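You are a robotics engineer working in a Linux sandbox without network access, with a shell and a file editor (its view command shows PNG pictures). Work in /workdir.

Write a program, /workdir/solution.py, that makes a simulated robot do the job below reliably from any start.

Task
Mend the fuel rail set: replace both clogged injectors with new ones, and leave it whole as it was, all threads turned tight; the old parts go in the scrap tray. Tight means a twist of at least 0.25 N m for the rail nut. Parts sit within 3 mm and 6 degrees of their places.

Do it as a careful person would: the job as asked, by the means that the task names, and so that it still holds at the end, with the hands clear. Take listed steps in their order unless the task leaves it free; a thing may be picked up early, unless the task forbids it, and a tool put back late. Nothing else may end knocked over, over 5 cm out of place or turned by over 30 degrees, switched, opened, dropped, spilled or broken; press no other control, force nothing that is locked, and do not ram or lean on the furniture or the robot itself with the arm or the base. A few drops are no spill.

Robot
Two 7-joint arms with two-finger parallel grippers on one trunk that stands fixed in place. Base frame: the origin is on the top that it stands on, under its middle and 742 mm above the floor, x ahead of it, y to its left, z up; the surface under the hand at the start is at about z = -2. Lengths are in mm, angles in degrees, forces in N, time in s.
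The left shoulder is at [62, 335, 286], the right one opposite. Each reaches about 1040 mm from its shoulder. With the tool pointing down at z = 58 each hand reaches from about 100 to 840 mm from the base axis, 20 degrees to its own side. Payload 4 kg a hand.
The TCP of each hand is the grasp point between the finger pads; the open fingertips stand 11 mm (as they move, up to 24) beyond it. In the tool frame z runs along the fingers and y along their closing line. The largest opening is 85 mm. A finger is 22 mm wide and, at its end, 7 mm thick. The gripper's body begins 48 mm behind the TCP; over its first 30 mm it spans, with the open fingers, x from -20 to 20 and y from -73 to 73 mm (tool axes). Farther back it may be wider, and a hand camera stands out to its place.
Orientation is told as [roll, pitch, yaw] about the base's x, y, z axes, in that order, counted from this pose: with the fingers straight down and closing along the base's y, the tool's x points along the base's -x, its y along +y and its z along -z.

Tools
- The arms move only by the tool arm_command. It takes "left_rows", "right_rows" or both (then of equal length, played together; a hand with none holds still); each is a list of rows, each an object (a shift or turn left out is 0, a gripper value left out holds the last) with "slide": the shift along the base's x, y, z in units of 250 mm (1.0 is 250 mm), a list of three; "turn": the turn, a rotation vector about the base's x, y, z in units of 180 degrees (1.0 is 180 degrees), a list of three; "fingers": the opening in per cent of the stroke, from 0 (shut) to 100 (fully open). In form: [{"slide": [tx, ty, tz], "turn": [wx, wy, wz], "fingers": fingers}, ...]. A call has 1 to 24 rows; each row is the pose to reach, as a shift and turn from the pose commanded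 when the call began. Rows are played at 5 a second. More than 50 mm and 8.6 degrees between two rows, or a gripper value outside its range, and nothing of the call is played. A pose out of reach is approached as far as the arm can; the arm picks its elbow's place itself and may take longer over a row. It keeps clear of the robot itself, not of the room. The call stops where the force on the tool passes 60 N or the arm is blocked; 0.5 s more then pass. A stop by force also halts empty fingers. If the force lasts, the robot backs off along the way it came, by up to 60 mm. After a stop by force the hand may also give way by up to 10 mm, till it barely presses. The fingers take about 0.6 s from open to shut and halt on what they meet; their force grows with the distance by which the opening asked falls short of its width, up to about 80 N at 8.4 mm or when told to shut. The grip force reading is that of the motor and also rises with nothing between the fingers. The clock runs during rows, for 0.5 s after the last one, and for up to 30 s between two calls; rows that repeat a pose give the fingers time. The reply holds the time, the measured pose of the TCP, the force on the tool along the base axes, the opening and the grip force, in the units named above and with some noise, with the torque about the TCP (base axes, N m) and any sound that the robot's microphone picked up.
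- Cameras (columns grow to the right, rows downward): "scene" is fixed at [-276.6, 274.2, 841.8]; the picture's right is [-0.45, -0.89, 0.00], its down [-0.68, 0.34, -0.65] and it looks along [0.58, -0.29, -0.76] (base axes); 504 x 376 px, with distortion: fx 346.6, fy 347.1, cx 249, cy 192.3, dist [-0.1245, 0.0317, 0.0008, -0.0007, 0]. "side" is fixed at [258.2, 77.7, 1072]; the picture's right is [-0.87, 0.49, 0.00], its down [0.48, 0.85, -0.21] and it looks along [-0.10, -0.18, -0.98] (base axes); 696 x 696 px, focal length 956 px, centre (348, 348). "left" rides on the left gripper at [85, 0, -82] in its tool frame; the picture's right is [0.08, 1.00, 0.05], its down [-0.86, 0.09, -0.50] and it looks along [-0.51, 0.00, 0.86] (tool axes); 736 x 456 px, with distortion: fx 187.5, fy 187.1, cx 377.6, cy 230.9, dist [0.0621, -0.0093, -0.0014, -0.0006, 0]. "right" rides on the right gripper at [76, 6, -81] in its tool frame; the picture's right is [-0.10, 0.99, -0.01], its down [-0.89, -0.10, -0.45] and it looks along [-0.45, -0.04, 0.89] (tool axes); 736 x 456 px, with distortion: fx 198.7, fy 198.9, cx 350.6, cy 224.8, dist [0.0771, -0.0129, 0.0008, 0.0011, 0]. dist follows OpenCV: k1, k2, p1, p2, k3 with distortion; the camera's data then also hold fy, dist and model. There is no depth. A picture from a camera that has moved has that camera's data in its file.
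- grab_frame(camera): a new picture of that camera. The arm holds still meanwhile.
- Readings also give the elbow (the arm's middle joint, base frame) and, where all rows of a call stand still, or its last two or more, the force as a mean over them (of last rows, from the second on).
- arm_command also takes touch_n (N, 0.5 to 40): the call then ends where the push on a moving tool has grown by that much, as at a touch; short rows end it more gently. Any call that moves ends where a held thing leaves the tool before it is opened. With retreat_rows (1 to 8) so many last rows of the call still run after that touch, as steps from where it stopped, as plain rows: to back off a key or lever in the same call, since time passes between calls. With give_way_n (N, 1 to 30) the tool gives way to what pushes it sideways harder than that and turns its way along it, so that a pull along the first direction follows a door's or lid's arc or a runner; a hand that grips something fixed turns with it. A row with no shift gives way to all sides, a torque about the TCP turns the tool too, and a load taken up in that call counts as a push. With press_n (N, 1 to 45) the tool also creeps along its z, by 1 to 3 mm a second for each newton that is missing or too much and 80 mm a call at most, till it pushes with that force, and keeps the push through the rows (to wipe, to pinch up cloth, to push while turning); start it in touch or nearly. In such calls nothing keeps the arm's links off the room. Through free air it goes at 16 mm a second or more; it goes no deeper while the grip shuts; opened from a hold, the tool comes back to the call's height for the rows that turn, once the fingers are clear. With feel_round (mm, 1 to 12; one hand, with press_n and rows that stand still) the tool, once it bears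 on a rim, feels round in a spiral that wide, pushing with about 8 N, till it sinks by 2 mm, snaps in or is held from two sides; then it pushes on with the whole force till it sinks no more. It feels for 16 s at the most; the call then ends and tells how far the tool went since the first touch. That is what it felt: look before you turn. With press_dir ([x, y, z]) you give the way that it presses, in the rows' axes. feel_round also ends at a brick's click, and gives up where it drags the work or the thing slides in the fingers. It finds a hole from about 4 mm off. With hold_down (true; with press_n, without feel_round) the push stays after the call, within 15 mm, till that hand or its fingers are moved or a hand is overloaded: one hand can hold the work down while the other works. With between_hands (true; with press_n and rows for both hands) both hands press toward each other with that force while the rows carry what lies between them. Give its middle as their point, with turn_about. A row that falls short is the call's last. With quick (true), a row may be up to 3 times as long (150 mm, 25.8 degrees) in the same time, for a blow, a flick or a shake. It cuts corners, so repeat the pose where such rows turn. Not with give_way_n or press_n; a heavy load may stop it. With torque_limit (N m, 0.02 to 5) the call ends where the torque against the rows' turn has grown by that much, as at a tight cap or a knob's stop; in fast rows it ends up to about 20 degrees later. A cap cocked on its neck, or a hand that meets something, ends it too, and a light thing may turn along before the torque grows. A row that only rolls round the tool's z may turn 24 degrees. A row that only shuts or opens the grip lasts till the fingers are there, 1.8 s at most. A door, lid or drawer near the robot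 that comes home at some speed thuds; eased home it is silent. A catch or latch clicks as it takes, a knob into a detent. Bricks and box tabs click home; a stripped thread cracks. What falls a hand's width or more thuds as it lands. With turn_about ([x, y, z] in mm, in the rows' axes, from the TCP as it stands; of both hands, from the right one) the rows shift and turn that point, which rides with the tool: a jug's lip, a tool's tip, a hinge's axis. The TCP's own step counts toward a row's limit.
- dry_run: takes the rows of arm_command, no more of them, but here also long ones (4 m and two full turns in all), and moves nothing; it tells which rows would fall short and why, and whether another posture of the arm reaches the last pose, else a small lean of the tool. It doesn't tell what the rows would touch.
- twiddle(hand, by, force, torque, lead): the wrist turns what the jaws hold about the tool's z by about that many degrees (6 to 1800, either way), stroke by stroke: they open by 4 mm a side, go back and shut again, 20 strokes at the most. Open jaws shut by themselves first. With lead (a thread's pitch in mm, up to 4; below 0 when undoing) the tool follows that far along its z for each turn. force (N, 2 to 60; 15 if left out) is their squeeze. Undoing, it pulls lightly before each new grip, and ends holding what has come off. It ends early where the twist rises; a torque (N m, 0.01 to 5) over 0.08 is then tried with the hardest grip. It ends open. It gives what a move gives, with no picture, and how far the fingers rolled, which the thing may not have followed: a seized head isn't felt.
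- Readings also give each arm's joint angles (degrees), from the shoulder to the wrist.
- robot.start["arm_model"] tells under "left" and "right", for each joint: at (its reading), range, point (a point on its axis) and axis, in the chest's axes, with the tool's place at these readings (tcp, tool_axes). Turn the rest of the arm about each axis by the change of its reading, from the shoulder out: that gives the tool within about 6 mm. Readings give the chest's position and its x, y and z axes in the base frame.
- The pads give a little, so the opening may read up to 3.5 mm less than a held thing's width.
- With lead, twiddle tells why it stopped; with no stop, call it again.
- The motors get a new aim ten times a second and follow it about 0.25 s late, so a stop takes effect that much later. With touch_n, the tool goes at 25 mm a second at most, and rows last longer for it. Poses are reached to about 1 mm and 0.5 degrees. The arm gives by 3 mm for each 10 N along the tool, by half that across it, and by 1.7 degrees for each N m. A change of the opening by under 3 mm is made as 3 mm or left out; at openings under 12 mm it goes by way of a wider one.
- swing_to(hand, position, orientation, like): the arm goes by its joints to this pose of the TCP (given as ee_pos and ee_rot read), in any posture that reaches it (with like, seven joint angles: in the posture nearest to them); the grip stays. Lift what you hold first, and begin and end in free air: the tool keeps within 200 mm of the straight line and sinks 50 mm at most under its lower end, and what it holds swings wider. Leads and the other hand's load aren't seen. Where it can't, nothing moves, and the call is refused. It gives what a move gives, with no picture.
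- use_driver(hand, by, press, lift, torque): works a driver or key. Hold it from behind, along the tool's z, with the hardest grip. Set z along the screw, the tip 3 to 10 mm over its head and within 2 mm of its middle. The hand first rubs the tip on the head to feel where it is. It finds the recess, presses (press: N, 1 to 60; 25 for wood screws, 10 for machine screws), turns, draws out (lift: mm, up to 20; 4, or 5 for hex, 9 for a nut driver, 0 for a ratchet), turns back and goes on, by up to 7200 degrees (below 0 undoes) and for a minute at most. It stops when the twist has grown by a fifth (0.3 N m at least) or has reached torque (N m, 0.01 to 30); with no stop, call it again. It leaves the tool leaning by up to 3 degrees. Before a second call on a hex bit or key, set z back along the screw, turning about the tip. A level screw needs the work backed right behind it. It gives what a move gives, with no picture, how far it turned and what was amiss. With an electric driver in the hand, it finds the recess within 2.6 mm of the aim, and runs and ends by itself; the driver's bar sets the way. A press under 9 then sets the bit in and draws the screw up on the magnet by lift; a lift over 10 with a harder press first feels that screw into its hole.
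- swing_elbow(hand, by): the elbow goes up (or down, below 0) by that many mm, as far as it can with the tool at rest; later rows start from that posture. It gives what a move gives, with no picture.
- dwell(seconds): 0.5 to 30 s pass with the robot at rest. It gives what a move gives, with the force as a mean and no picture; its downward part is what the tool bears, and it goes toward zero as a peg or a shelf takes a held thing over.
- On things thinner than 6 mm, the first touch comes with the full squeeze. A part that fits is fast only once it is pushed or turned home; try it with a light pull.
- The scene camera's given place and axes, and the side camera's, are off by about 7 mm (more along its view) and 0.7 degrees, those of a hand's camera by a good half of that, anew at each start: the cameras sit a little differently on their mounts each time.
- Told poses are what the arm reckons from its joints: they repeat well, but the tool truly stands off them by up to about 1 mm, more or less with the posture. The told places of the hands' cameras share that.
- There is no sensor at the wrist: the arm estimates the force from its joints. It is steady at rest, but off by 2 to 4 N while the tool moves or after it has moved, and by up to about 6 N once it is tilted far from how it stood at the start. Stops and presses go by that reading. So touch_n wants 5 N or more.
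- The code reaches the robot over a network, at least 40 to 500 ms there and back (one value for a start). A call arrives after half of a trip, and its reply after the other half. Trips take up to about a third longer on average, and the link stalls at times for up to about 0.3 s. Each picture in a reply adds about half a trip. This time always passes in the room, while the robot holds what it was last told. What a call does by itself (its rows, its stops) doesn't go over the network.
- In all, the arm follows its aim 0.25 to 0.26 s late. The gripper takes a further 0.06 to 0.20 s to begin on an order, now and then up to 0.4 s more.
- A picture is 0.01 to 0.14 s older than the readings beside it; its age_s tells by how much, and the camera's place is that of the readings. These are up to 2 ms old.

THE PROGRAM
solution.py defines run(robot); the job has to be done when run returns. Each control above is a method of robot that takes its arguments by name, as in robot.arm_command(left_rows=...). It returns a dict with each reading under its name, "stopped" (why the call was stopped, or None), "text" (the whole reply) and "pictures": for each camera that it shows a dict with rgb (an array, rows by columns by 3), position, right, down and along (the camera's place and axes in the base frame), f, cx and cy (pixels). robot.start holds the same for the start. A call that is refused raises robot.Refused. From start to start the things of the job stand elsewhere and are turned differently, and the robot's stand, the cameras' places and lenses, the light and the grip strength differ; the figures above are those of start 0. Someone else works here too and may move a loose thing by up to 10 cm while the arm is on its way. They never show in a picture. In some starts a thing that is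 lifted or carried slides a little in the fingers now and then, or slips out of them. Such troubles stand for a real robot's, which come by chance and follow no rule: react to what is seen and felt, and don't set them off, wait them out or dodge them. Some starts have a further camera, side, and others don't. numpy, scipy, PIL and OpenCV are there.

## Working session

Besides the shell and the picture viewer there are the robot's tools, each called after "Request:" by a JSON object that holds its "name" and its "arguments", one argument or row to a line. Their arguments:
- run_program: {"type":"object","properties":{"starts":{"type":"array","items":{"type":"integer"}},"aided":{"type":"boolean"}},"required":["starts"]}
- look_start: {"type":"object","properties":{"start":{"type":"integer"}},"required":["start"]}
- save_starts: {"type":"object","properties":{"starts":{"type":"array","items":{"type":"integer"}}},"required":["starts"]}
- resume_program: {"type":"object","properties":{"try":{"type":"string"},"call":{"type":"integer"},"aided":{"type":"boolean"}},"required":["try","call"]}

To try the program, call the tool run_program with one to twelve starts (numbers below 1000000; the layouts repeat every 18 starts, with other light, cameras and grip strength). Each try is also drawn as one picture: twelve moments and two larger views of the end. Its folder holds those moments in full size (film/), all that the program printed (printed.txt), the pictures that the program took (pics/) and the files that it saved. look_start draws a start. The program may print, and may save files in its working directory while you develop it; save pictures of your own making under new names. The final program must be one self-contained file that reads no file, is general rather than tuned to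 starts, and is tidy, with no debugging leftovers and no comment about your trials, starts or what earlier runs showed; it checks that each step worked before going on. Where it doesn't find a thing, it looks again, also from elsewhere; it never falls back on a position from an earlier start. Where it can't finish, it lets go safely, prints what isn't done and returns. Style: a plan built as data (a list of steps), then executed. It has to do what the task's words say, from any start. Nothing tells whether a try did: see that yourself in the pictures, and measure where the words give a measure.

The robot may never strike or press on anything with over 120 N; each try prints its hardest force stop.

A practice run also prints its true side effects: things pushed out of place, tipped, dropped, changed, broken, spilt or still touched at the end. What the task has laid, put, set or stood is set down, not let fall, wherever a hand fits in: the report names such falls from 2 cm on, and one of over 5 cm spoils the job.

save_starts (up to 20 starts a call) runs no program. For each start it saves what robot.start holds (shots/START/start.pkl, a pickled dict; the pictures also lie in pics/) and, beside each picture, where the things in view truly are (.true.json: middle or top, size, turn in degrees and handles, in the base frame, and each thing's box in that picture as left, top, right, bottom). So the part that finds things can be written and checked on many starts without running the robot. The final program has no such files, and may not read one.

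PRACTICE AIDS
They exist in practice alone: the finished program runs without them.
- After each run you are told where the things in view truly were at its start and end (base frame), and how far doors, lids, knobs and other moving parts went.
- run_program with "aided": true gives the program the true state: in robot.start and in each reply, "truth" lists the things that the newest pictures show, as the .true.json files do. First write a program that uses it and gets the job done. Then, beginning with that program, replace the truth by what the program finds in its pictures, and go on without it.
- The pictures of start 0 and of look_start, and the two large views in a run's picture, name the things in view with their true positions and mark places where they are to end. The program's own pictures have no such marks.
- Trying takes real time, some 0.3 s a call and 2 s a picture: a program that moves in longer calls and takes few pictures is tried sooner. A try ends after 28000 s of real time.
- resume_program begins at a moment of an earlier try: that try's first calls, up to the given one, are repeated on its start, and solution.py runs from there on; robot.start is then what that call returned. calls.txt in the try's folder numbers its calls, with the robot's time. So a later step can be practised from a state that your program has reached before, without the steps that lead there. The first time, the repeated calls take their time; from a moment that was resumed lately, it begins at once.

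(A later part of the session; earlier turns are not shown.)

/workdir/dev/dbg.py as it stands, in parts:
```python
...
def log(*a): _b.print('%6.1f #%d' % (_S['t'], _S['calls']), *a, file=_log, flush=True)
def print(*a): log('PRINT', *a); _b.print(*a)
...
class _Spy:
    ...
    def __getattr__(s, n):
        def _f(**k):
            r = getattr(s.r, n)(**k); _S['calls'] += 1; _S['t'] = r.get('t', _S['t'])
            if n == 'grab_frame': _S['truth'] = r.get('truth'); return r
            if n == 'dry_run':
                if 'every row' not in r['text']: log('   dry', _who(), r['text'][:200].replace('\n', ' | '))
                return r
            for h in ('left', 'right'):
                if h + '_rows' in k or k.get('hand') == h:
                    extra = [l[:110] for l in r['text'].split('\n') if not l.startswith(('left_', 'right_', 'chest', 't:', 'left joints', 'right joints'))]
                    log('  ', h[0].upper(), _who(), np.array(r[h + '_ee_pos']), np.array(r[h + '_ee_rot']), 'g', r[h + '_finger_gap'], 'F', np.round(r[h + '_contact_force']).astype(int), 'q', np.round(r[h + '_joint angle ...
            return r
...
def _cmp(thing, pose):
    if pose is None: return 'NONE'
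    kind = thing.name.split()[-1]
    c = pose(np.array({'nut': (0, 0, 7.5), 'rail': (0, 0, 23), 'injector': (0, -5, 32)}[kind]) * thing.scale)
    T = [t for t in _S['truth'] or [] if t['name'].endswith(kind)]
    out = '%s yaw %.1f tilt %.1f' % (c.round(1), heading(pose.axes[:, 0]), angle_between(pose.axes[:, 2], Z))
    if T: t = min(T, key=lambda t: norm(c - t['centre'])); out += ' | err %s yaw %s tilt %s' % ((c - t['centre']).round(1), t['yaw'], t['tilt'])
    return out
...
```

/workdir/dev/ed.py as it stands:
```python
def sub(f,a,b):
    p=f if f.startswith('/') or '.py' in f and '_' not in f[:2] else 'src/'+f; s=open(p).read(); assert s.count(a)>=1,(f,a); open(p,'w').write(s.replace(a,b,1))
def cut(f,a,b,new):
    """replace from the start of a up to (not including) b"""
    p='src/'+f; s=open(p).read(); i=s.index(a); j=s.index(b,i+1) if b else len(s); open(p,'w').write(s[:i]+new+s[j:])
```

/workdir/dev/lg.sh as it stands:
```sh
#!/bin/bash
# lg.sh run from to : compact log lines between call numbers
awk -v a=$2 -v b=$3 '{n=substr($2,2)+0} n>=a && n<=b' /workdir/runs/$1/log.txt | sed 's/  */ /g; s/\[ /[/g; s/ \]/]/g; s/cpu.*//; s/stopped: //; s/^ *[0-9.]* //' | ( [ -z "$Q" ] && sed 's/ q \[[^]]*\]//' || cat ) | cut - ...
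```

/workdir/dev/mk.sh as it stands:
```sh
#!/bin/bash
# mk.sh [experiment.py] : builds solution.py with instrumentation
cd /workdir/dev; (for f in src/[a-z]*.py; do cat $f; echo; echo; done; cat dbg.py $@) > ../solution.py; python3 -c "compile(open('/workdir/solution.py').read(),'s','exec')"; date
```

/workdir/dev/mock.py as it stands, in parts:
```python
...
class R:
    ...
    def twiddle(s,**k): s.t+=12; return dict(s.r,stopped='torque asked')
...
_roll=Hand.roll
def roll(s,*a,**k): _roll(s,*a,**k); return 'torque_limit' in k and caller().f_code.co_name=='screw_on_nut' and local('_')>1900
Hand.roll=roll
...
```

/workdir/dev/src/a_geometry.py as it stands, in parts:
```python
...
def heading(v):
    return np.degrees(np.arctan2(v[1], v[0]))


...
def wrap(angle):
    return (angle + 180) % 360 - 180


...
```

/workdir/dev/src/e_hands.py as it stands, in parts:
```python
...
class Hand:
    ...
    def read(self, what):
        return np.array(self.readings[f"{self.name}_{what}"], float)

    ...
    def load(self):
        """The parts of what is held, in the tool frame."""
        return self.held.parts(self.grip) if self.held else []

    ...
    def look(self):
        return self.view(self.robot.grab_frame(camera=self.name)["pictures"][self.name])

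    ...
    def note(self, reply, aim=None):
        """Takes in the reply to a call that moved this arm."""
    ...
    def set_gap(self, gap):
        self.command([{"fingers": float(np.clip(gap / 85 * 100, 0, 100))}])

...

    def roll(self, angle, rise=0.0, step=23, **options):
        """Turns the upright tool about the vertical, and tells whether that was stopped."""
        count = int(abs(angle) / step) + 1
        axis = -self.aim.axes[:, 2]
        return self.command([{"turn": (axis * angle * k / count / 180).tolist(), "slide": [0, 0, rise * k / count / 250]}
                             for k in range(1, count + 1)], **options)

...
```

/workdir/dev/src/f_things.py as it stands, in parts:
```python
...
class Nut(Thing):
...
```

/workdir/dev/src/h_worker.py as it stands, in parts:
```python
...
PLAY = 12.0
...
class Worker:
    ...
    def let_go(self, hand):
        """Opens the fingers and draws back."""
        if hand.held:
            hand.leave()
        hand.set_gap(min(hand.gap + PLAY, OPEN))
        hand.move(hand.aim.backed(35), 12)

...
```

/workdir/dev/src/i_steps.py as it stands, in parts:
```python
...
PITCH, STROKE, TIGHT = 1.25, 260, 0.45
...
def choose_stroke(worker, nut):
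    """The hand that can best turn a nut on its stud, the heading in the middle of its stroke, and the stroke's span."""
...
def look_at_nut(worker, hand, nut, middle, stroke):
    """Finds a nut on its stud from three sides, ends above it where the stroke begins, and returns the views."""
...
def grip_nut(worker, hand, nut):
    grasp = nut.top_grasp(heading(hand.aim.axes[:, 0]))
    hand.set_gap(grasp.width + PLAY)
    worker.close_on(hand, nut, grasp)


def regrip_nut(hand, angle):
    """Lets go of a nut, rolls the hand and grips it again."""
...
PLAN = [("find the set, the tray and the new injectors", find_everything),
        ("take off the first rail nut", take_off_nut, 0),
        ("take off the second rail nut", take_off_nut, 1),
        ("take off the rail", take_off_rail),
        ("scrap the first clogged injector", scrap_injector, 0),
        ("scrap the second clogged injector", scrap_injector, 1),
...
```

```bash
cd /workdir/dev; for s in 40 38 45 53 37; do echo $s; grep -A200000 "STEP screw the first" ../runs/021_start$s/log.txt | grep "SEE nut find\|fingers rolled\|roll<screw.*g 2\|roll<start_nut\|STEP" | sed 's/  */ /g; s/\[ /[/g; s/<carry_out//;s/<run//; s/ q \[[^]]*\]//; s/yaw 0.0 tilt 0.0//; s/tilt 0 cpu.*//; s/(.*hand): the torque.*//; s/stopped: the twist.*/TIGHT/; s/^ *[0-9.]* //; s/screw_on_nut//' | awk '/roll</ && !/stopped/{printf "%s ", $6; next}{print}' | cut -c1-200 | head -${N:-16}; done
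```

```text
40
#375 STEP screw the first rail nut on tight
#385 SEE nut find match 0.76 [294.6 276.1 3.7] yaw -0.0 tilt 0.0 | err [0.6 0.1 -2.3] yaw 102.0 
151.2] #420 SEE nut find match 0.90 [194. 208.6 133.1]  | err [1. -0.4 0.1] yaw 40.0 
151.7] 150.1] 149.5] 148.5] 148. 147.1] #449 R roll< [194.6 208.7 146.7] [-0.1 -0.2 173.2] g 22.4 F [1 1 2] stopped in row 11 
#452 R  [194. 209. 146.3] [-0.2 -0.4 -122.7] g 34.8 F [1 0 1] fingers rolled: 200.0 strokes: 3
#454 STEP screw the first rail nut on tight
#465 SEE nut find match 0.92 [193.9 208.7 127.3]  | err [0.9 -0.3 -0.7] yaw 67.0 
#470 R roll< [193.4 209.1 145.3] [-0.2 0.3 -13.7] g 22.9 F [0 1 0] stopped in row 3 
#473 R  [194.3 209.5 144.4] [-0.1 -0.4 -126.7] g 34.8 F [2 0 0] fingers rolled: 200.0 strokes: 5
#475 STEP screw the first rail nut on tight
#486 SEE nut find match 0.95 [194.2 208.7 127.1]  | err [1.2 -0.3 -0.9] yaw 54.0 
147.1] #496 R roll< [194.1 208.5 144.6] [-0.1 0.2 -55.9] g 22.9 F [2 0 1] stopped in row 3 
#499 R  [192.6 207. 144.6] [-0.2 0. -121.5] g 34.1 F [2 1 1] fingers rolled: 200.0 strokes: 3
#501 STEP screw the first rail nut on tight
#512 SEE nut find match 0.90 [194. 208.6 127.3] yaw -0.0 tilt 0.0 | err [1. -0.4 -0.7] yaw 44.0 
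#517 R roll< [193.3 208.8 146.3] [0.2 -0.3 24.2] g 22.9 F [0 -1 2] stopped in row 2 
38
#366 STEP screw the first rail nut on tight
#375 SEE nut find match 1.00 [545.7 449.4 4. ]  | err [-0.3 -0.6 1. ] yaw 138.0 
153.5] #406 SEE nut find match 0.98 [310.4 233. 132.7]  | err [0.4 0. 0.7] yaw -4.0 
151.9] 151.3] 149.5] 148.4] 147.7] 147.1] 146.1] #439 L roll< [310.8 233.1 145.9] [-0.3 -0.3 -169.3] g 22.8 F [2 -1 2] stopped in row 6 
#442 L  [311.2 232.3 146.6] [-0.2 0. -52.8] g 34.0 F [2 1 1] fingers rolled: 200.0 strokes: 3
#444 STEP screw the first rail nut on tight
#459 STEP screw the first rail nut on tight
#473 STEP screw the first rail nut on tight
#487 STEP screw the first rail nut on tight
#501 STEP bring the hands clear
#515 STEP bring the hands clear
#529 STEP bring the hands clear
#543 STEP bring the hands clear
#557 STEP bring the hands clear
45
#641 STEP screw the first rail nut on tight
#649 SEE nut find match 0.98 [470.9 400. -1.1] yaw -0.0 tilt 0.0 | err [-0.1 -0. -1.1] yaw -11.0 
150.1] #679 SEE nut find match 0.94 [248.1 259.6 130.2]  | err [0.1 -0.4 -0.8] yaw -152.0 
148.9] 147.9] 147.2] 146.4] #700 L roll< [248.2 259.8 145.6] [-0.1 -0.2 29.6] g 22.9 F [-2 -1 -1] stopped in row 12 
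#703 L  [247.8 259.7 145.5] [0. 0.5 139.1] g 34.9 F [-2 -1 -1] fingers rolled: 200.0 strokes: 3
#705 STEP screw the first rail nut on tight
#719 SEE nut find match 0.89 [248.1 259.3 125.9] yaw -0.0 tilt 0.0 | err [0.1 -0.7 -0.1] yaw 147.0 
145.3] 143.5] 143. #736 R roll< [248.1 258.9 142.8] [0. 0. -68.8] g 23.1 F [-2 -2 2] stopped in row 5 
#739 R  [248. 259.2 142.8] [-0.1 0.1 -115.2] g 34.4 F [1 -1 -1] fingers rolled: 8.0 strokes: 2 TIGHT
#751 SEE nut find match 0.92 [248.1 259.3 123.1] yaw -0.0 tilt 0.0 | err [0.1 -0.7 0.1] yaw -12.0 
#751 STEP screw the second rail nut on tight
#760 SEE nut find match 1.00 [120.3 150.3 -0.1]  | err [-0.7 0.3 -0.1] yaw -75.0 
150.9] #793 SEE nut find match 0.92 [221.7 -35.9 130.6] yaw -0.0 tilt 0.0 | err [-0.3 0.1 -0.4] yaw -175.0 
148.8] 147.8] 146.6] 146.4] 145.4] 144.5] 143.9] 142.4] 141.6] #834 R roll< [221.3 -35.3 142.2] [-0.2 0. -22.4] g 22.9 F [2 -1 3] stopped in row 3 
#837 R  [221.7 -35.8 141.5] [-0.1 -0.2 -124.3] g 34.9 F [0 -2 2] fingers rolled: 1.0 strokes: 2 TIGHT
#850 SEE nut find match 0.79 [221.7 -36. 122.8] yaw -0.0 tilt 0.0 | err [-0.3 0. -0.2] yaw -42.0 
53
#397 STEP screw the first rail nut on tight
#407 SEE nut find match 1.00 [420.5 425. 0.6]  | err [-0.5 -0. -1.4] yaw 63.0 
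152.5] #440 SEE nut find match 0.91 [190.5 78.3 133.5]  | err [0.5 0.3 -0.5] yaw -116.0 
152.8] 151.9] 151.3] 150.2] 148.8] 148.1] 147.6] 146.3] #477 L roll< [190.8 78.3 145.4] [0.2 -0.1 0.3] g 22.8 F [2 4 3] stopped in row 12 
#480 L  [190.5 78.1 145.1] [-0.1 -0.1 106.4] g 34.8 F [0 -1 0] fingers rolled: 10.0 strokes: 2 TIGHT
#492 SEE nut find match 0.92 [190.4 78. 125.6]  | err [0.4 0. -0.4] yaw 62.0 
#492 STEP screw the second rail nut on tight
#504 SEE nut find match 0.90 [369.6 -251.5 1.1]  | err [-0.4 -0.5 -0.9] yaw -136.0 
152.3] #541 SEE nut find match 0.87 [222.1 -219.6 133.7]  | err [0.1 0.4 -0.3] yaw 24.0 
153. #550 R roll< [221.9 -219.6 152.6] [0.1 -0.1 155.1] g 23.2 F [-3 0 1] stopped in row 9 
#553 R  [221.6 -219.3 151.6] [0.1 -0.4 -165.5] g 34.8 F [-3 0 0] fingers rolled: 200.0 strokes: 3
#555 STEP screw the second rail nut on tight
#569 SEE nut find match 0.89 [222.5 -219.4 131.2]  | err [0.5 0.6 -0.8] yaw 93.0 
149.9] 149.7] 148.7] 147.4] 146.3] 146.1] #599 L roll< [222.2 -218.7 145. ] [0. 0.1 121.4] g 23.6 F [0 1 1] stopped in row 7 
#602 L  [222.5 -218.5 144.8] [0.1 0. 90.1] g 34.8 F [0 -1 -1] fingers rolled: 10.0 strokes: 2 TIGHT
#614 SEE nut find match 0.78 [222.5 -219.3 125.9]  | err [0.5 0.7 -0.1] yaw -164.0 
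37
#442 STEP screw the first rail nut on tight
#453 SEE nut find match 0.91 [446.2 -200. -2.2] yaw -0.0 tilt 0.0 | err [1.2 -0. -0.2] yaw 56.0 
150.6] #483 SEE nut find match 0.89 [198. 232.9 130.4] yaw -0.0 tilt 0.0 | err [1. 0.9 0.4] yaw 15.0 
149.9] 149.3] 148.7] 148. 147.7] 147.1] 146.4] 146.1] 145.2] 145. 144.3] 143.4] 142.7] 142.1] #545 R roll< [198.2 233.1 141.7] [-0.2 -0.3 -104.5] g 23.6 F [-1 -2 2] stopped in row 3 
#548 R  [198.3 232.9 142.3] [0. -0.6 -164.4] g 35.2 F [0 0 2] fingers rolled: 10.0 strokes: 2 TIGHT
#560 SEE nut find match 0.81 [197.9 232.8 122.3] yaw -0.0 tilt 0.0 | err [0.9 0.8 0.3] yaw 96.0 
#560 STEP screw the second rail nut on tight
#567 SEE nut find match 0.90 [394.6 -124.9 -2. ] yaw -0.0 tilt 0.0 | err [0.6 0.1 0. ] yaw -157.0 
150.8] #597 SEE nut find match 0.87 [231.2 -65.3 129.9]  | err [0.2 0.7 -0.1] yaw 103.0 
149.7] 148.8] 148. #616 R roll< [231.9 -64.8 146.9] [-0.4 0.3 -118.3] g 23.6 F [0 0 0] stopped in row 7 
#619 R  [230.8 -66.3 146.3] [0.6 -0.3 37.2] g 35.2 F [-1 0 0] fingers rolled: 200.0 strokes: 2
#621 STEP screw the second rail nut on tight
#633 STEP screw the second rail nut on tight
#644 STEP screw the second rail nut on tight
#655 STEP screw the second rail nut on tight
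#667 STEP bring the hands clear
```

```bash
cd /workdir/dev; python3 - <<'E'
from ed import *
sub('dbg.py',"'q', np.round","'T', r[h + '_wrist_torque'][2], 'q', np.round")
sub('e_hands.py','rise=0.0, step=23,','rise=0.0, step=11,')
E
cat > e21.py <<'E'
def exp(worker, number):
    nut = worker.bench.nuts[number]
    hand, middle, span = choose_stroke(worker, nut)
    look_at_nut(worker, hand, nut, middle, span)
    def yaw(t):
        hand.look(); log('YAW', t, _cmp(nut, nut.pose).split('|')[1])
    def tz(): return hand.read('wrist_torque')[2]
    def release(t):
        a = tz(); hand.note(hand.robot.dwell(seconds=1), hand.aim); b = tz(); hand.set_gap(hand.gap + PLAY); c = tz(); yaw('%s held %.2f later %.2f free %.2f' % (t, a, b, c))
    Nut.tip_height = 5.5
    grip_nut(worker, hand, nut)
    hand.roll(span, span / 360 * PITCH); regrip_nut(hand, -span); hand.roll(span, span / 360 * PITCH); regrip_nut(hand, -100); hand.roll(100, 0.35)
    for k in range(9):
        if hand.roll(-span, -span / 360 * PITCH, torque_limit=0.25): break
        release('stroke'); hand.roll(span); hand.set_gap(0)
    release('stop')
    hand.roll(wrap(middle + 60 - heading(hand.aim.axes[:, 0])))
    for limit in (0.35, 0.5, 0.7):
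        hand.set_gap(0); s = hand.roll(-40, step=3, torque_limit=limit); release('limit %s %s' % (limit, s))
    hand.roll(wrap(middle - heading(hand.aim.axes[:, 0])))
    for tq in (0.3, 0.4):
        hand.note(hand.robot.twiddle(hand=hand.name, by=60, force=60, torque=tq, lead=PITCH)); yaw('twiddle %s %s' % (tq, hand.readings['stopped']))
    worker.let_go(hand)
PLAN[:] = [PLAN[0], ('a', exp, 0), ('b', exp, 1)]
ATTEMPTS = 1
E
./mk.sh e21.py
```

```text
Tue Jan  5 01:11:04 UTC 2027
```

Request:
{"name": "run_program", "arguments": {
  "starts": [38,40,43],
  "aided": true
}}

```text
start 38: the program ran to its end; ended at 378 s after 168 calls; force stops 0; side effects: none; picture: runs/022_start38/film.png
truly, at the start (base frame, mm): fuel rail middle [277.0, 90.0, 110.0], turned -103.0 degrees; port injector middle [295.0, 189.0, 68.0], turned -103.0 degrees; port injector middle [280.0, 124.0, 68.0], turned -103.0 degrees; port injector middle [426.0, 419.0, 5.0], turned 83.0 degrees; port injector middle [341.0, 393.0, 5.0], turned 39.0 degrees; rail nut middle [310.0, 233.0, 127.0], turned 19.0 degrees; rail nut middle [243.0, -54.0, 126.0], turned -103.0 degrees; clogged injector middle [265.0, 58.0, 68.0], turned -103.0 degrees; clogged injector middle [249.0, -7.0, 68.0], turned -103.0 degrees; scrap tray inside top [219.0, -198.0, 0.0], turned 94.0 degrees; leaflet middle [539.0, 126.0, 137.0], turned -98.0 degrees; scrap tray middle [219.0, -198.0, 13.0], turned -86.0 degrees
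truly, at the end (base frame, mm): fuel rail middle [277.0, 90.0, 110.0], turned -103.0 degrees; port injector middle [295.0, 189.0, 68.0], turned -103.0 degrees; port injector middle [280.0, 124.0, 68.0], turned -103.0 degrees; port injector middle [426.0, 419.0, 5.0], turned 83.0 degrees; port injector middle [341.0, 393.0, 5.0], turned 39.0 degrees; rail nut middle [310.0, 233.0, 126.0], turned -121.0 degrees; rail nut middle [243.0, -54.0, 126.0], turned -130.0 degrees; clogged injector middle [265.0, 58.0, 68.0], turned -103.0 degrees; clogged injector middle [249.0, -7.0, 68.0], turned -103.0 degrees; scrap tray inside top [219.0, -198.0, 0.0], turned 94.0 degrees; scrap tray middle [219.0, -198.0, 13.0], turned -86.0 degrees; leaflet middle [539.0, 126.0, 137.0], turned -98.0 degrees
The fuel rail set is mended.

start 40: the program ran to its end; ended at 323 s after 148 calls; force stops 0; side effects: none; picture: runs/022_start40/film.png
truly, at the start (base frame, mm): fuel rail middle [218.0, 64.0, 112.0], turned -80.0 degrees; port injector middle [83.0, 145.0, 7.0], turned 2.0 degrees; port injector middle [208.0, 97.0, 70.0], turned -80.0 degrees; port injector middle [219.0, 31.0, 70.0], turned -80.0 degrees; port injector middle [111.0, 226.0, 7.0], turned -27.0 degrees; rail nut middle [193.0, 209.0, 128.0], turned -80.0 degrees; rail nut middle [242.0, -80.0, 129.0], turned 126.0 degrees; clogged injector middle [197.0, 162.0, 70.0], turned -80.0 degrees; clogged injector middle [230.0, -35.0, 70.0], turned -80.0 degrees; scrap tray inside top [272.0, -199.0, 3.0], turned 87.0 degrees; leaflet middle [493.0, 42.0, 125.0], turned -74.0 degrees; scrap tray middle [272.0, -199.0, 17.0], turned -93.0 degrees
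truly, at the end (base frame, mm): fuel rail middle [217.0, 64.0, 112.0], turned -81.0 degrees; port injector middle [83.0, 145.0, 7.0], turned 2.0 degrees; port injector middle [208.0, 97.0, 70.0], turned -80.0 degrees; port injector middle [219.0, 31.0, 70.0], turned -80.0 degrees; port injector middle [111.0, 226.0, 7.0], turned -27.0 degrees; rail nut middle [193.0, 209.0, 128.0], turned -98.0 degrees; rail nut middle [242.0, -80.0, 130.0], turned -140.0 degrees; clogged injector middle [197.0, 162.0, 70.0], turned -80.0 degrees; clogged injector middle [230.0, -35.0, 70.0], turned -80.0 degrees; scrap tray inside top [272.0, -199.0, 3.0], turned 87.0 degrees; scrap tray middle [272.0, -199.0, 17.0], turned -93.0 degrees; leaflet middle [493.0, 42.0, 125.0], turned -74.0 degrees
The fuel rail set is mended.

start 43: the program ran to its end; ended at 163 s after 64 calls; force stops 0; side effects: none; picture: runs/022_start43/film.png
truly, at the start (base frame, mm): fuel rail middle [266.0, 42.0, 108.0], turned -78.0 degrees; port injector middle [347.0, 343.0, 3.0], turned -162.0 degrees; port injector middle [254.0, 74.0, 66.0], turned -78.0 degrees; port injector middle [185.0, 173.0, 7.0], turned -153.0 degrees; port injector middle [283.0, -57.0, 66.0], turned -78.0 degrees; rail nut middle [234.0, 186.0, 124.0], turned -78.0 degrees; rail nut middle [298.0, -102.0, 127.0], turned 47.0 degrees; clogged injector middle [269.0, 8.0, 66.0], turned -78.0 degrees; clogged injector middle [240.0, 140.0, 66.0], turned -78.0 degrees; scrap tray inside top [311.0, -264.0, -2.0], turned 88.0 degrees; leaflet middle [498.0, 63.0, 120.0], turned -73.0 degrees; scrap tray middle [311.0, -264.0, 12.0], turned -92.0 degrees
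truly, at the end (base frame, mm): fuel rail middle [266.0, 42.0, 108.0], turned -78.0 degrees; port injector middle [347.0, 343.0, 3.0], turned -162.0 degrees; port injector middle [254.0, 74.0, 66.0], turned -78.0 degrees; port injector middle [185.0, 173.0, 7.0], turned -153.0 degrees; port injector middle [283.0, -57.0, 66.0], turned -78.0 degrees; rail nut middle [234.0, 186.0, 125.0], turned -76.0 degrees; rail nut middle [298.0, -102.0, 127.0], turned 47.0 degrees; clogged injector middle [269.0, 8.0, 66.0], turned -78.0 degrees; clogged injector middle [240.0, 140.0, 66.0], turned -78.0 degrees; scrap tray inside top [311.0, -264.0, -2.0], turned 88.0 degrees; leaflet middle [498.0, 63.0, 120.0], turned -73.0 degrees
Trouble in the step 'a': the left arm cannot reach its place.
Trouble in the step 'b': the left arm cannot reach its place.
Not done: a.
```

```bash
cd /workdir/dev; for s in 40 38 43; do echo $s; grep "YAW\|roll<\|fingers rolled" ../runs/022_start$s/log.txt | sed 's/  */ /g; s/\[ /[/g; s/ [LR] [a-z_<]* \[[^]]*\] \[[^ ]* [^ ]* / /; s/(.*hand): the torque.*//; s/stopped: the twist.*/TIGHT/; s/^ *[0-9.]* //; s/err \[[^]]*\]//; s/tilt 0//; s/F \[[^]]*\]//' | cut -c1-130 | head -70; done | head -150
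```

```text
40
#41 26.1] g 85.3  T -0.21 q [58 44 -34 74 24 70 113]
#44 125.7] g 85.3  T -0.04 q [92 41 30 75 -21 69 -115]
#51 25.9] g 23.1  T -0.03 q [58 46 -35 75 27 67 111]
#53 125.9] g 34.8  T -0.14 q [91 43 29 77 -21 65 -114]
#55 26.1] g 22.9  T -0.07 q [57 46 -36 75 27 67 111]
#57 -74.1] g 34.8  T -0.08 q [70 42 -11 76 8 63 24]
#59 25.9] g 23.1  T -0.21 q [58 46 -35 75 26 67 111]
#60 125.9] g 23.1  T -0.28 q [92 43 29 77 -21 66 -115]
#63 YAW stroke held -0.28 later -0.30 free -0.23  yaw -81.0 
#64 26.2] g 34.8  T -0.33 q [57 46 -36 76 27 67 111]
#66 177.7] g 22.4  T -0.18 q [85 41 16 77 -11 63 -70] stopped in row 20 
#69 YAW stop held -0.18 later -0.19 free -0.16  yaw 71.0 
#70 -43.8] g 34.3  T -0.13 q [66 43 -19 76 15 64 49]
#72 -59.9] g 23.1  T -0.2 q [68 42 -16 76 12 63 35] stopped in row 7 
#75 YAW limit 0.35 True held -0.20 later -0.18 free -0.18  yaw 55.0 
#77 -99.7] g 23.1  T -0.3 q [73 41 -6 76 5 62 1]
#80 YAW limit 0.5 False held -0.30 later -0.31 free -0.30  yaw 15.0 
#82 -139.6] g 23.1  T -0.13 q [78 41 4 76 -2 63 -34]
#85 YAW limit 0.7 False held -0.13 later -0.15 free -0.15  yaw -25.0 
#86 -103.6] g 34.8  T -0.1 q [73 41 -6 76 5 62 -3]
#87 -164. ] g 34.3  T -0.25 q [79 41 5 77 -3 63 -58] fingers rolled: 60.0 strokes: 1
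#88 YAW twiddle 0.3 None  yaw -85.0 
#89 136.4] g 34.1  T -0.24 q [85 41 16 77 -12 63 -111] fingers rolled: 60.0 strokes: 1
#90 YAW twiddle 0.4 None  yaw -98.0 
#97 3.8] g 84.8  T -0.29 q [34 12 -23 122 6 48 123]
#100 103.6] g 84.8  T -0.33 q [68 10 17 123 -4 47 -125]
#107 3.7] g 22.9  T -0.07 q [23 18 -38 123 16 44 112]
#109 103.6] g 34.8  T -0.24 q [67 14 16 125 -5 42 -124]
#111 4.1] g 22.4  T -0.35 q [24 17 -36 123 14 44 114]
#113 -96.5] g 34.3  T -0.33 q [41 14 -15 124 5 43 24]
#115 3.9] g 22.9  T -0.22 q [24 17 -36 123 14 44 114]
#116 103.8] g 22.9  T -0.12 q [69 13 18 125 -6 43 -124]
#119 YAW stroke held -0.12 later -0.11 free -0.10  yaw 126.0 
#120 4.1] g 34.8  T -0.32 q [23 17 -38 123 15 44 114]
#122 -19.9] g 23.1  T -0.02 q [27 16 -32 123 12 43 93] stopped in row 3 
#125 YAW stop held -0.02 later -0.02 free 0.01  yaw 102.0 
#126 -66.1] g 34.8  T -0.28 q [35 15 -22 124 8 43 51]
#128 -105.9] g 22.9  T -0.31 q [42 14 -14 124 5 42 15]
#131 YAW limit 0.35 False held -0.31 later -0.31 free -0.21  yaw 62.0 
#133 -145.8] g 22.4  T -0.14 q [48 14 -6 124 2 42 -22]
#136 YAW limit 0.5 False held -0.14 later -0.14 free -0.15  yaw 22.0 
#138 173.9] g 22.4  T -0.19 q [55 13 1 124 0 42 -59]
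#141 YAW limit 0.7 False held -0.19 later -0.20 free -0.20  yaw -18.0 
#142 -125.8] g 34.3  T -0.34 q [44 14 -11 124 4 42 -4]
#143 173.8] g 34.3  T -0.26 q [51 13 -4 124 1 42 -61] fingers rolled: 60.0 strokes: 1
#144 YAW twiddle 0.3 None  yaw -79.0 
#145 113.8] g 34.3  T -0.11 q [60 13 8 124 -3 42 -117] fingers rolled: 60.0 strokes: 1
#146 YAW twiddle 0.4 None  yaw -140.0 
38
#35 -71.4] g 85.2  T 0.06 q [48 5 29 129 -4 46 -125]
#38 28.1] g 85.2  T 0.16 q [28 6 7 128 -1 46 132]
#45 -71.4] g 22.8  T 0.07 q [65 11 52 132 -13 42 -113]
#47 28.7] g 34.9  T 0.01 q [28 9 8 131 -2 40 133]
#49 -71.4] g 22.8  T 0.0 q [65 11 52 132 -13 42 -113]
#51 -171.4] g 34.9  T 0.14 q [47 9 30 132 -7 41 -21]
#53 -71.3] g 22.8  T 0.16 q [65 11 52 132 -13 42 -112]
#54 28.5] g 22.8  T 0.09 q [25 9 5 131 -1 40 132]
#57 YAW stroke held 0.09 later 0.11 free 0.10  yaw 18.0 
#58 -71.2] g 34.9  T -0.03 q [65 11 52 132 -13 42 -113]
#60 28.5] g 23.1  T 0.02 q [25 9 5 131 -1 40 132]
#63 YAW stroke held 0.02 later 0.00 free 0.06  yaw 117.0 
#64 -71.1] g 35.2  T 0.17 q [64 11 50 132 -13 41 -114]
#66 28.7] g 22.8  T -0.07 q [27 9 6 131 -2 40 132]
#69 YAW stroke held -0.07 later -0.08 free -0.06  yaw -140.0 
#70 -71.1] g 34.9  T 0.12 q [64 11 50 132 -13 41 -113]
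#72 28.6] g 22.8  T 0.05 q [26 9 5 131 -1 40 132]
#75 YAW stroke held 0.05 later 0.06 free 0.04  yaw -41.0 
#76 -71.2] g 34.9  T 0.01 q [64 12 51 132 -14 41 -113]
#78 -141.4] g 23.1  T -0.14 q [50 10 34 132 -9 40 -49] stopped in row 8 
#81 YAW stop held -0.14 later -0.01 free 0.00  yaw -104.0 
#82 -141.2] g 34.9  T 0.01 q [50 10 34 132 -9 40 -49]
#84 -150. ] g 22.4  T -0.14 q [49 10 32 132 -8 40 -41] stopped in row 4 
#87 YAW limit 0.35 True held -0.14 later -0.03 free 0.02  yaw -106.0 
#89 -164.9] g 22.8  T 0.14 q [46 10 29 132 -7 40 -27] stopped in row 6 
#92 YAW limit 0.5 True held 0.14 later 0.37 free 0.07  yaw -117.0 
#94 155.9] g 23.1  T 0.14 q [40 9 22 132 -6 40 10]
#97 YAW limit 0.7 False held 0.14 later 0.29 free -0.01  yaw -120.0 
#98 158.7] g 34.9  T 0.07 q [40 9 22 132 -6 40 8]
#99 92.6] g 34.9  T 0.08 q [19 10 -2 131 0 40 66] fingers rolled: 60.0 strokes: 2
#100 YAW twiddle 0.3 None  yaw -121.0 
#101 70.1] g 34.9  T 0.14 q [16 10 -6 131 1 39 88] fingers rolled: 21.0 strokes: 2 TIGHT
#102 YAW twiddle 0.4 the twist at the wrist rose to the torque asked for  yaw -121.0 
#111 6.5] g 85.2  T 0.01 q [10 24 -61 117 26 53 102]
#114 106.2] g 85.2  T -0.05 q [54 13 -2 118 0 48 -130]
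#121 6.5] g 23.1  T 0.01 q [8 34 -69 120 40 54 87]
#123 106.2] g 35.2  T -0.01 q [56 16 -1 121 0 42 -131]
#125 6.3] g 22.8  T 0.06 q [8 33 -68 119 39 54 88]
#127 -93.9] g 34.9  T -0.04 q [25 21 -40 120 19 45 10]
#129 6.4] g 23.1  T 0.07 q [8 33 -68 119 39 54 88]
#130 106.3] g 23.1  T 0.1 q [56 16 0 121 0 43 -130]
#133 YAW stroke held 0.10 later 0.09 free 0.11  yaw -105.0 
#134 6.6] g 35.2  T -0.08 q [8 33 -68 119 39 54 89]
#136 106.2] g 22.8  T -0.08 q [57 16 0 121 0 43 -130]
#139 YAW stroke held -0.08 later -0.09 free -0.06  yaw -3.0 
#140 6.4] g 34.9  T 0.1 q [8 33 -68 119 39 54 89]
#142 -145.4] g 22.8  T 0.05 q [36 18 -25 121 12 43 -34] stopped in row 16 
#145 YAW stop held 0.05 later 0.33 free 0.14  yaw -127.0 
#146 -63.2] g 34.9  T 0.11 q [21 23 -46 120 23 45 36]
#148 -103.3] g 23.1  T 0.09 q [28 20 -35 120 16 44 3]
#151 YAW limit 0.35 False held 0.09 later 0.03 free -0.04  yaw -128.0 
#153 -143. ] g 22.4  T 0.03 q [36 18 -25 121 11 43 -31]
#156 YAW limit 0.5 False held 0.03 later 0.05 free -0.14  yaw -128.0 
#158 177.2] g 23.1  T 0.38 q [44 17 -15 121 7 42 -66]
#161 YAW limit 0.7 False held 0.38 later 0.11 free 0.03  yaw -129.0 
#162 -123.1] g 34.9  T 0.02 q [33 19 -29 120 13 43 -14]
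#163 176.8] g 34.9  T -0.05 q [45 17 -14 121 6 42 -66] fingers rolled: 60.0 strokes: 1
#164 YAW twiddle 0.3 None  yaw -129.0 
#165 116.7] g 34.9  T -0.09 q [56 16 0 121 0 42 -120] fingers rolled: 60.0 strokes: 1
#166 YAW twiddle 0.4 None  yaw -130.0 
43
#35 -89.8] g 85.2  T 0.16 q [19 1 -21 134 1 45 -131]
#38 9.8] g 85.2  T 0.09 q [12 2 -28 134 1 45 130]
#46 -89.9] g 23.1  T 0.33 q [38 5 -1 137 0 38 -129]
#48 10. ] g 34.8  T 0.05 q [11 6 -30 137 5 38 126]
#50 -89.9] g 23.1  T 0.09 q [35 5 -4 137 0 38 -129]
#52 169.9] g 35.7  T 0.03 q [26 5 -14 137 2 38 -32]
#54 -89.7] g 23.1  T 0.02 q [35 5 -4 137 1 38 -130]
#55 10.3] g 23.1  T 0.25 q [9 6 -32 137 5 38 125] stopped in row 24 
#58 YAW stop held 0.25 later 0.25 free 0.27  yaw -76.0 
#59 -147.7] g 34.8  T 0.06 q [5 88 -136 137 52 118 175] left hand out of reach, approached as far as the arm can: row 16 (row 16: 
```

```bash
cd /workdir; ls runs | tr '\n' ' ' | cut -c1-600; echo; grep -l "torque_limit" dev/e*.py; for f in $(grep -l "torque_limit" dev/e*.py | grep -v e21); do cat $f | cut -c1-220; done; grep -l "torque" runs/0[01]*/calls.txt | head
```

```text
002_start0 003_start0 004_start0 006_start0 007_start0 008_start0 009_start0 010_start0 011_start0 012_start0 013_start0 014_start0 015_start1 015_start2 016_start0 016_start13 016_start16 016_start3 016_start7 016_start9 017_start0 017_start11 017_start13 017_start2 017_start3 017_start7 018_start1 018_start10 018_start12 018_start14 018_start15 018_start16 018_start17 018_start4 018_start5 018_start6 018_start8 018_start9 019_start16 020_start16 021_start36 021_start37 021_start38 021_start39 021_start40 021_start43 021_start45 021_start46 021_start47 021_start49 021_start50 021_start53 022_

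dev/e11.py
dev/e21.py
def roll(A,by,dz,step=24,**k):
    n=int(np.ceil(abs(by)/step)); return A.rows([dict(turn=[0,0,by*i/n/180],slide=[0,0,dz*i/n/250]) for i in range(1,n+1)],**k)
def run(robot):
    A = Arm(robot,'right'); A.rows([{}]); sh(A,'start')
    roll(A,-150,-1.5,torque_limit=.4); sh(A,'first'); print(A.q)
    for i in range(11):
        A.grip(36); y=A.r['right_ee_rot'][2]; by=(30-y)%360
        n=int(np.ceil(by/24)); d=np.array([261.3,-172.95,A.p[2]])-A.p
        roll(A,by,0); sh(A,'  back'); print(A.q)
        A.grip(0); sh(A,'  grip')
        r=roll(A,-260,-.9,torque_limit=.4); sh(A,'stroke'); print(A.q)
        if r['stopped']: print(r['stopped'])
        if r['stopped'] and A.p[2]<152: break
    r=A.look(); print(tr(r,'nut'))
    for i in range(10):
        roll(A,-2,0); sh(A,'small')
    r=A.look(); print(tr(r,'nut'))
    A.grip(36); roll(A,60,0)
    A.take(robot.twiddle(hand='right',by=60,force=40,torque=.4,lead=1.25)); sh(A,'tw'); print(A.r['stopped'])
    r=A.look(); print(tr(r,'nut'))
    A.move(A.p+40*U)
```

```bash
cd /workdir; f=$(grep -l "^stroke\| stroke" runs/01[0-4]*/printed.txt | head -1); echo $f; tail -22 $f | cut -c1-260; tail -3 runs/022_start38/calls.txt | cut -c1-300; ls runs/022_start38 | grep -v "^v[0-9]"; python3 - <<'E'
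import pickle
d=pickle.load(open('/workdir/runs/022_start38/v020.pkl','rb')); print([t for t in d['truth'] if 'nut' in t['name']][:1])
E
```

```text
166 375.6 s grab_frame
167 376.6 s arm_command
168 378.0 s arm_command
calls.txt
film
film.png
log.txt
pics
printed.txt
solution.py
[{'name': 'rail nut', 'centre': [310.0, 233.0, 126.0], 'size': [23.0, 23.0, 14.0], 'yaw': -121.0, 'tilt': 0, 'foot_top_z': [119.0, 133.0]}]
```

```bash
cd /workdir; f=$(grep -l "torque_limit=.4" runs/01[0-4]*/solution.py | head -1); d=$(dirname $f); echo $d; ls $d; cat $d/log.txt $d/printed.txt 2>/dev/null | tail -24 | cut -c1-260
```

```text
runs/013_start0
calls.txt
film
film.png
log.txt
pics
printed.txt
solution.py
  grip 382.0 [ 261.3 -173.3  150.4] [-0.1, 0.0, 30.5] gap 23.1 F [ 0.5 -0.5 -0.3] Tz 0.01  []
stroke 386.1 [ 261.5 -174.1  149.1] [-0.2, 0.2, 130.1] gap 23.1 F [ 0.2 -4.3  0.4] Tz -0.06  []
[ 50.6   7.4  14.4 133.8  -2.6  38.9 -84.2]
  back 391.8 [ 261.7 -172.9  149.5] [0.4, 0.1, 30.6] gap 35.6 F [-0.6  1.5 -0.9] Tz 0.04  []
[-22.6  45.2 -94.9 131.4  51.   64.8 108.7]
  grip 393.0 [ 261.8 -173.   149.7] [0.2, 0.1, 30.5] gap 23.7 F [ 0.5  0.9 -0.2] Tz 0.05  []
stroke 394.8 [ 261.2 -173.   149.1] [0.1, 0.0, -32.2] gap 23.7 F [-2.4  0.5 -0.5] Tz -0.36 stopped in row 4 (right hand): the torque grew by the amount asked; the commanded pose is  []
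[-22.4  28.  -79.4 131.6  37.4  49.3  65.7]
stopped in row 4 (right hand): the torque grew by the amount asked; the commanded pose is now the measured one
[([301.0, 290.0, 5.0], 44.0, 0), ([261.0, -173.0, 131.0], -86.0, 0)]
small 395.8 [ 261.1 -172.8  148.8] [0.2, 0.4, -32.9] gap 23.7 F [-3.8  2.7 -0.7] Tz 0.11  []
small 396.6 [ 261.1 -172.9  148.8] [0.3, 0.6, -34.7] gap 23.7 F [-4.3  4.3 -0.8] Tz 0.27  []
small 397.4 [ 261.1 -172.9  148.7] [0.3, 0.6, -37.0] gap 23.7 F [-4.   2.9 -0.5] Tz 0.19  []
small 398.2 [ 261.1 -172.9  148.7] [0.3, 0.4, -38.6] gap 23.7 F [-4.8  4.2 -0.5] Tz 0.24  []
small 399.0 [ 261.1 -172.9  148.6] [0.3, 0.5, -40.8] gap 23.7 F [-5.3  4.4 -0.1] Tz 0.31  []
small 399.8 [ 261.1 -172.9  148.6] [0.3, 0.5, -42.4] gap 23.7 F [-4.8  3.5 -0.6] Tz 0.48  []
small 400.6 [ 261.1 -172.9  148.5] [0.3, 0.6, -44.3] gap 23.7 F [-1.4  1.9 -0.7] Tz 0.54  []
small 402.2 [ 261.2 -172.9  148.4] [0.3, 0.5, -46.9] gap 23.7 F [-1.3  2.5 -4.6] Tz 0.27  []
small 403.0 [ 261.1 -172.8  148.3] [0.3, 0.6, -48.6] gap 23.1 F [-0.9  1.3 -2.4] Tz 0.49  []
small 403.8 [ 261.1 -172.8  148.3] [0.2, 0.6, -50.6] gap 23.1 F [-0.2  1.9 -2. ] Tz 0.43  []
[([301.0, 290.0, 5.0], 44.0, 0), ([261.0, -173.0, 131.0], -98.0, 0)]
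tw 418.8 [ 262.  -173.   148.2] [0.2, 0.3, 7.1] gap 34.3 F [-1.4  0.8 -1. ] Tz 0.01 the twist at the wrist rose to the torque asked for ['fingers rolled: 1.0', 'strokes: 2']
the twist at the wrist rose to the torque asked for
[([301.0, 290.0, 5.0], 44.0, 0), ([261.0, -173.0, 131.0], -100.0, 0)]
```

```bash
cd /workdir/dev
for s in 43 46; do n=$(grep -m1 "PRINT" ../runs/021_start$s/log.txt | sed 's/.*#\([0-9]*\).*/\1/'); Q=1 W=200 ./lg.sh 021_start$s $((n-22)) $((n+1)) | grep -v "set_gap\|view\|SEE" | sed 's/g [0-9.]* F \[[^]]*\]//'; echo; done
```

```text
#84 L roll<regrip_nut<unscrew [235.8 185.1 150.5] [-0.3 0.1 10.3]  q [-9 9 -53 136 11 39 118]
#86 L roll<unscrew<take_off_nut [235.4 184.8 151.1] [0. -0.1 -89.4]  q [114 26 99 139 -34 51 -81]
#87 L shift<is_held_down<unscrew [235.4 184.9 151.1] [0. -0.2 -89.6]  q [114 26 99 139 -34 51 -81]
#88 L shift<is_held_down<unscrew [235.5 184.9 151.1] [0. -0.2 -89.6]  q [114 26 99 139 -34 51 -81]
#90 L roll<regrip_nut<unscrew [235.8 185. 151.3] [-0.2 -0.1 10.5]  q [-6 8 -49 136 9 39 120]
#92 L roll<unscrew<take_off_nut [235.7 184.7 152.3] [0.2 0.3 -89.2]  q [114 27 100 138 -34 52 -81]
#93 L shift<is_held_down<unscrew [235.4 185.7 156.1] [0.1 0.3 -89.4]  q [115 27 101 138 -33 53 -81]
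#94 L shift<is_held_down<unscrew [235.4 185.4 152.2] [0.1 0.2 -89.4]  q [114 27 100 138 -34 52 -80]
#95 L shift<feel<unscrew [235.4 185.3 152.] [0.1 0.3 -89.4]  q [114 27 100 138 -34 52 -80] stopped in row 3 (left hand): the force on the tool changed by as much as was asked; the comm
#96 L shift<feel<unscrew [235.4 185.3 152.] [0.1 0.3 -89.4]  q [114 27 100 138 -34 52 -80] stopped in row 3 (left hand): the force on the tool changed by as much as was asked; the comm
#98 L shift<lift<unscrew [235.4 185.4 176.7] [0.1 0.3 -89.4]  q [120 27 108 136 -30 57 -83]
#99 L follow<move<travel [235.3 185.5 192.] [0.1 0.3 -89.4]  q [123 28 113 134 -29 61 -83]
#100 L raise_elbow<travel<travel [235.3 184.9 191.8] [0.1 0.2 -89.4]  q [151 7 122 134 -7 50 -115] left hand out of reach, approached as far as the arm can: row 1
#102 L follow<travel<travel [469.8 400.4 44.5] [-0.1 -0.1 -89.3]  q [147 -40 151 112 33 36 -108]
#103 L follow<travel<travel [470.1 400.1 45.] [-0.1 -0.1 -89.3]  q [147 -40 151 112 33 36 -108]
#104 L follow<move<travel [470.2 399.8 60.1] [-0.1 -0.1 -89.3]  q [146 -39 149 112 31 38 -107]
#106 L follow<travel<travel [370.3 540.5 379.5] [0. -0.1 -120.4]  q [98 -12 124 85 10 88 -33]
#106 PRINT Trouble in the step 'take off the first rail nut': it found no way there; nothing moved.
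#106 STEP take off the first rail nut

#151 R roll<unscrew<take_off_nut [245.6 -237.8 155.6] [0.2 -0.2 -23.6]  q [-33 56 -112 138 52 78 49]
#152 R shift<is_held_down<unscrew [245.6 -237.8 155.6] [0.2 -0.2 -23.8]  q [-33 56 -112 138 52 78 48]
#153 R shift<is_held_down<unscrew [245.6 -237.8 155.6] [0.2 -0.2 -23.9]  q [-33 56 -112 138 52 78 48]
#155 R roll<regrip_nut<unscrew [245.5 -237.5 155.7] [-0.1 -0.2 75.8]  q [-9 2 -36 139 2 40 -132]
#157 R roll<unscrew<take_off_nut [245.3 -237.5 156.8] [0.2 -0.2 -23.8]  q [-34 54 -111 138 52 76 50]
#158 R shift<is_held_down<unscrew [245.1 -237.7 160.6] [0.2 -0.2 -23.8]  q [-35 54 -112 138 51 77 51]
#159 R shift<is_held_down<unscrew [245.7 -237.8 156.6] [0.2 -0.2 -23.7]  q [-34 54 -111 138 52 76 50]
#160 R shift<feel<unscrew [245.7 -237.7 156.1] [0.2 -0.2 -23.7]  q [-34 54 -111 138 52 76 50] stopped in row 4 (right hand): the force on the tool changed by as much as was asked; th
#161 R shift<feel<unscrew [245.7 -237.7 156.1] [0.2 -0.2 -23.7]  q [-34 54 -111 138 52 76 50] stopped in row 3 (right hand): the force on the tool changed by as much as was asked; th
#163 R shift<lift<unscrew [245.2 -237.6 181.1] [0.2 -0.2 -23.8]  q [-36 53 -116 135 48 79 53]
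#164 R follow<move<travel [244.7 -237.6 196.1] [0.2 -0.2 -23.7]  q [-37 52 -118 133 45 82 54]
#165 R raise_elbow<travel<travel [244.7 -237.8 195.9] [0.2 -0.2 -23.7]  q [-85 9 -115 133 10 51 120] right hand out of reach, approached as far as the arm can: row 1
#167 R follow<travel<travel [382.8 -314.7 166.6] [0. 0.1 177.2]  q [-123 -38 -94 119 -43 65 47]
#168 R follow<travel<travel [445.3 -425.3 46.9] [-0.1 0.1 66.3]  q [-150 -69 -95 114 -72 78 -32]
#169 R raise_elbow<travel<travel [445.5 -425.4 47.2] [-0.1 0.1 66.4]  q [-171 -40 -143 115 -39 38 -60] right hand out of reach, approached as far as the arm can: row 1
#170 R follow<move<travel [445.5 -425. 62.5] [-0.1 0.1 66.4]  q [-169 -39 -139 114 -39 41 -60]
#171 R raise_elbow<travel<travel [445.4 -425. 62.6] [-0.1 0.1 66.4]  q [-172 -38 -144 114 -35 39 -63] right hand out of reach, approached as far as the arm can: row 1
#173 R follow<travel<travel [369.6 -540.3 379.9] [0.1 -0.1 119.8]  q [-166 -19 -107 83 -18 92 -4]
#173 PRINT Trouble in the step 'take off the second rail nut': it found no way there; nothing moved.
#173 STEP take off the second rail nut
```

```bash
cd /workdir/runs; grep -B1 " unwind<" 01[78]*/log.txt 021*/log.txt | sed 's/  */ /g; s/g [0-9.]* F \[[^]]*\]//; s/.log.txt//' | cut -c1-170; echo; grep -h -B1 " raise_elbow<" 021*/log.txt | grep -o "q \[[^]]*\]\|^--" | sed 's/  */ /g' | tr '\n' ' ' | sed 's/--/\n/g; s/q //g' | awk 'NR%2' | head -30
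```

```text
018_start16-1059.0 #614 L follow<travel<travel [369.7 539.2 379.7] [ -0.2 -0.1 -119.9]  q [-164 -19 -105 83 -19 92 -2]
018_start16:1065.6 #615 L unwind<travel<go [370.2 539.6 380.1] [ 0.3 0.3 -120. ]  q [-34 8 0 84 0 87 -26]
--
021_start36- 56.4 #23 R follow<travel<travel [ 369.8 -540.5 379.3] [ 0.1 0.3 119.9]  q [114 -9 146 85 5 87 -28]
021_start36: 63.9 #24 R unwind<travel<go [ 369.8 -540.1 380.1] [ 0.1 0.2 119.8]  q [-32 8 2 84 0 88 -26]
--
021_start40- 29.1 #11 L follow<travel<travel [370.1 540.5 380.1] [ -0.1 0.1 -119.9]  q [114 -9 146 85 5 88 -28]
021_start40: 36.4 #12 L unwind<travel<go [370.1 540. 380. ] [ -0.2 0. -120. ]  q [-32 8 3 84 0 88 -25]
--
021_start47-1038.5 #577 L follow<travel<travel [369.6 540. 379.7] [ 0.3 -0.2 -120.2]  q [114 -9 147 85 4 88 -27]
021_start47:1045.8 #578 L unwind<travel<hand_over [369.9 540.3 379.9] [ -0.2 0.1 -120. ]  q [-32 8 3 84 0 88 -25]

[112 37 123 97 -31 104 -66] [ 168 5 135 96 -4 88 -108] 
 [ 23 43 63 118 -51 52 10] [ 1 31 27 118 -23 36 -18] 
 [ 11 7 -46 129 7 46 122] 
 [ 49 60 -70 66 54 86 8] [ 65 45 -22 67 16 71 29] 
 [ 33 41 -46 106 36 25 4] [ 52 33 -15 106 -17 22 51] 
 [-54 26 -65 135 39 40 80] [-34 16 -36 136 18 32 104] 
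 [ 86 44 19 69 -14 70 -120] 
 [ 137 19 104 106 -20 79 -171] [ 138 17 103 106 -17 78 -174] 
 [ 142 16 109 96 -16 89 -175] 
 [ 140 16 110 85 -16 100 -175] 
 [ 1 42 -89 115 45 71 79] [ 37 13 -23 116 7 52 123] 
 [-46 34 -96 124 38 66 72] [-35 8 -61 124 9 52 110] 
 [-50 26 -94 121 29 64 175] [-50 26 -94 121 29 64 175] [-50 26 -94 121 29 64 175] 
 [ -56 28 -105 113 27 77 175] [ -56 28 -105 113 27 77 175] [ -56 28 -105 113 27 77 175] 
 [ -58 28 -112 104 26 88 175] [ -58 28 -112 104 26 88 175] [ -58 28 -112 104 26 88 175] 
 [ -54 30 -117 93 27 100 172] [ -57 28 -116 93 25 99 175] [ -57 28 -116 93 25 99 175] 
 [-10 44 -91 111 46 76 79] [ 32 13 -15 112 4 56 126] 
 [ 45 57 54 80 -47 67 -46] [ 25 48 12 79 -11 55 -70] 
 [ 65 14 25 115 -8 52 -121] 
 [112 38 124 97 -31 104 -65] [ 156 8 126 97 -6 88 -104] 
 [ -4 42 -92 118 45 71 78] [ 26 12 -32 119 8 52 121] 
 [ 83 40 13 75 -9 67 -123] 
 [ 137 17 105 106 -17 79 -174] [ 137 17 105 106 -17 79 -174] [ 137 17 105 106 -17 79 -174] 
 [ 141 17 111 96 -16 90 -175] 
 [ 135 19 113 85 -18 102 -171] [ 138 17 112 85 -16 101 -174] [ 138 17 112 85 -16 101 -174] 
 [126 -47 140 105 42 44 -69] [140 -41 163 105 19 37 -48] 
 [ -7 28 -76 126 34 52 4] [ 14 13 -43 127 13 44 30] 
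 [-71 -23 -66 135 -25 57 62] [-51 -11 -60 135 -12 51 40] 
 [121 30 86 117 -33 65 -81] [ 103 14 51 116 -13 55 -105] 
 [105 44 94 112 -46 77 -77] [ 80 18 40 111 -14 56 -114] 
```

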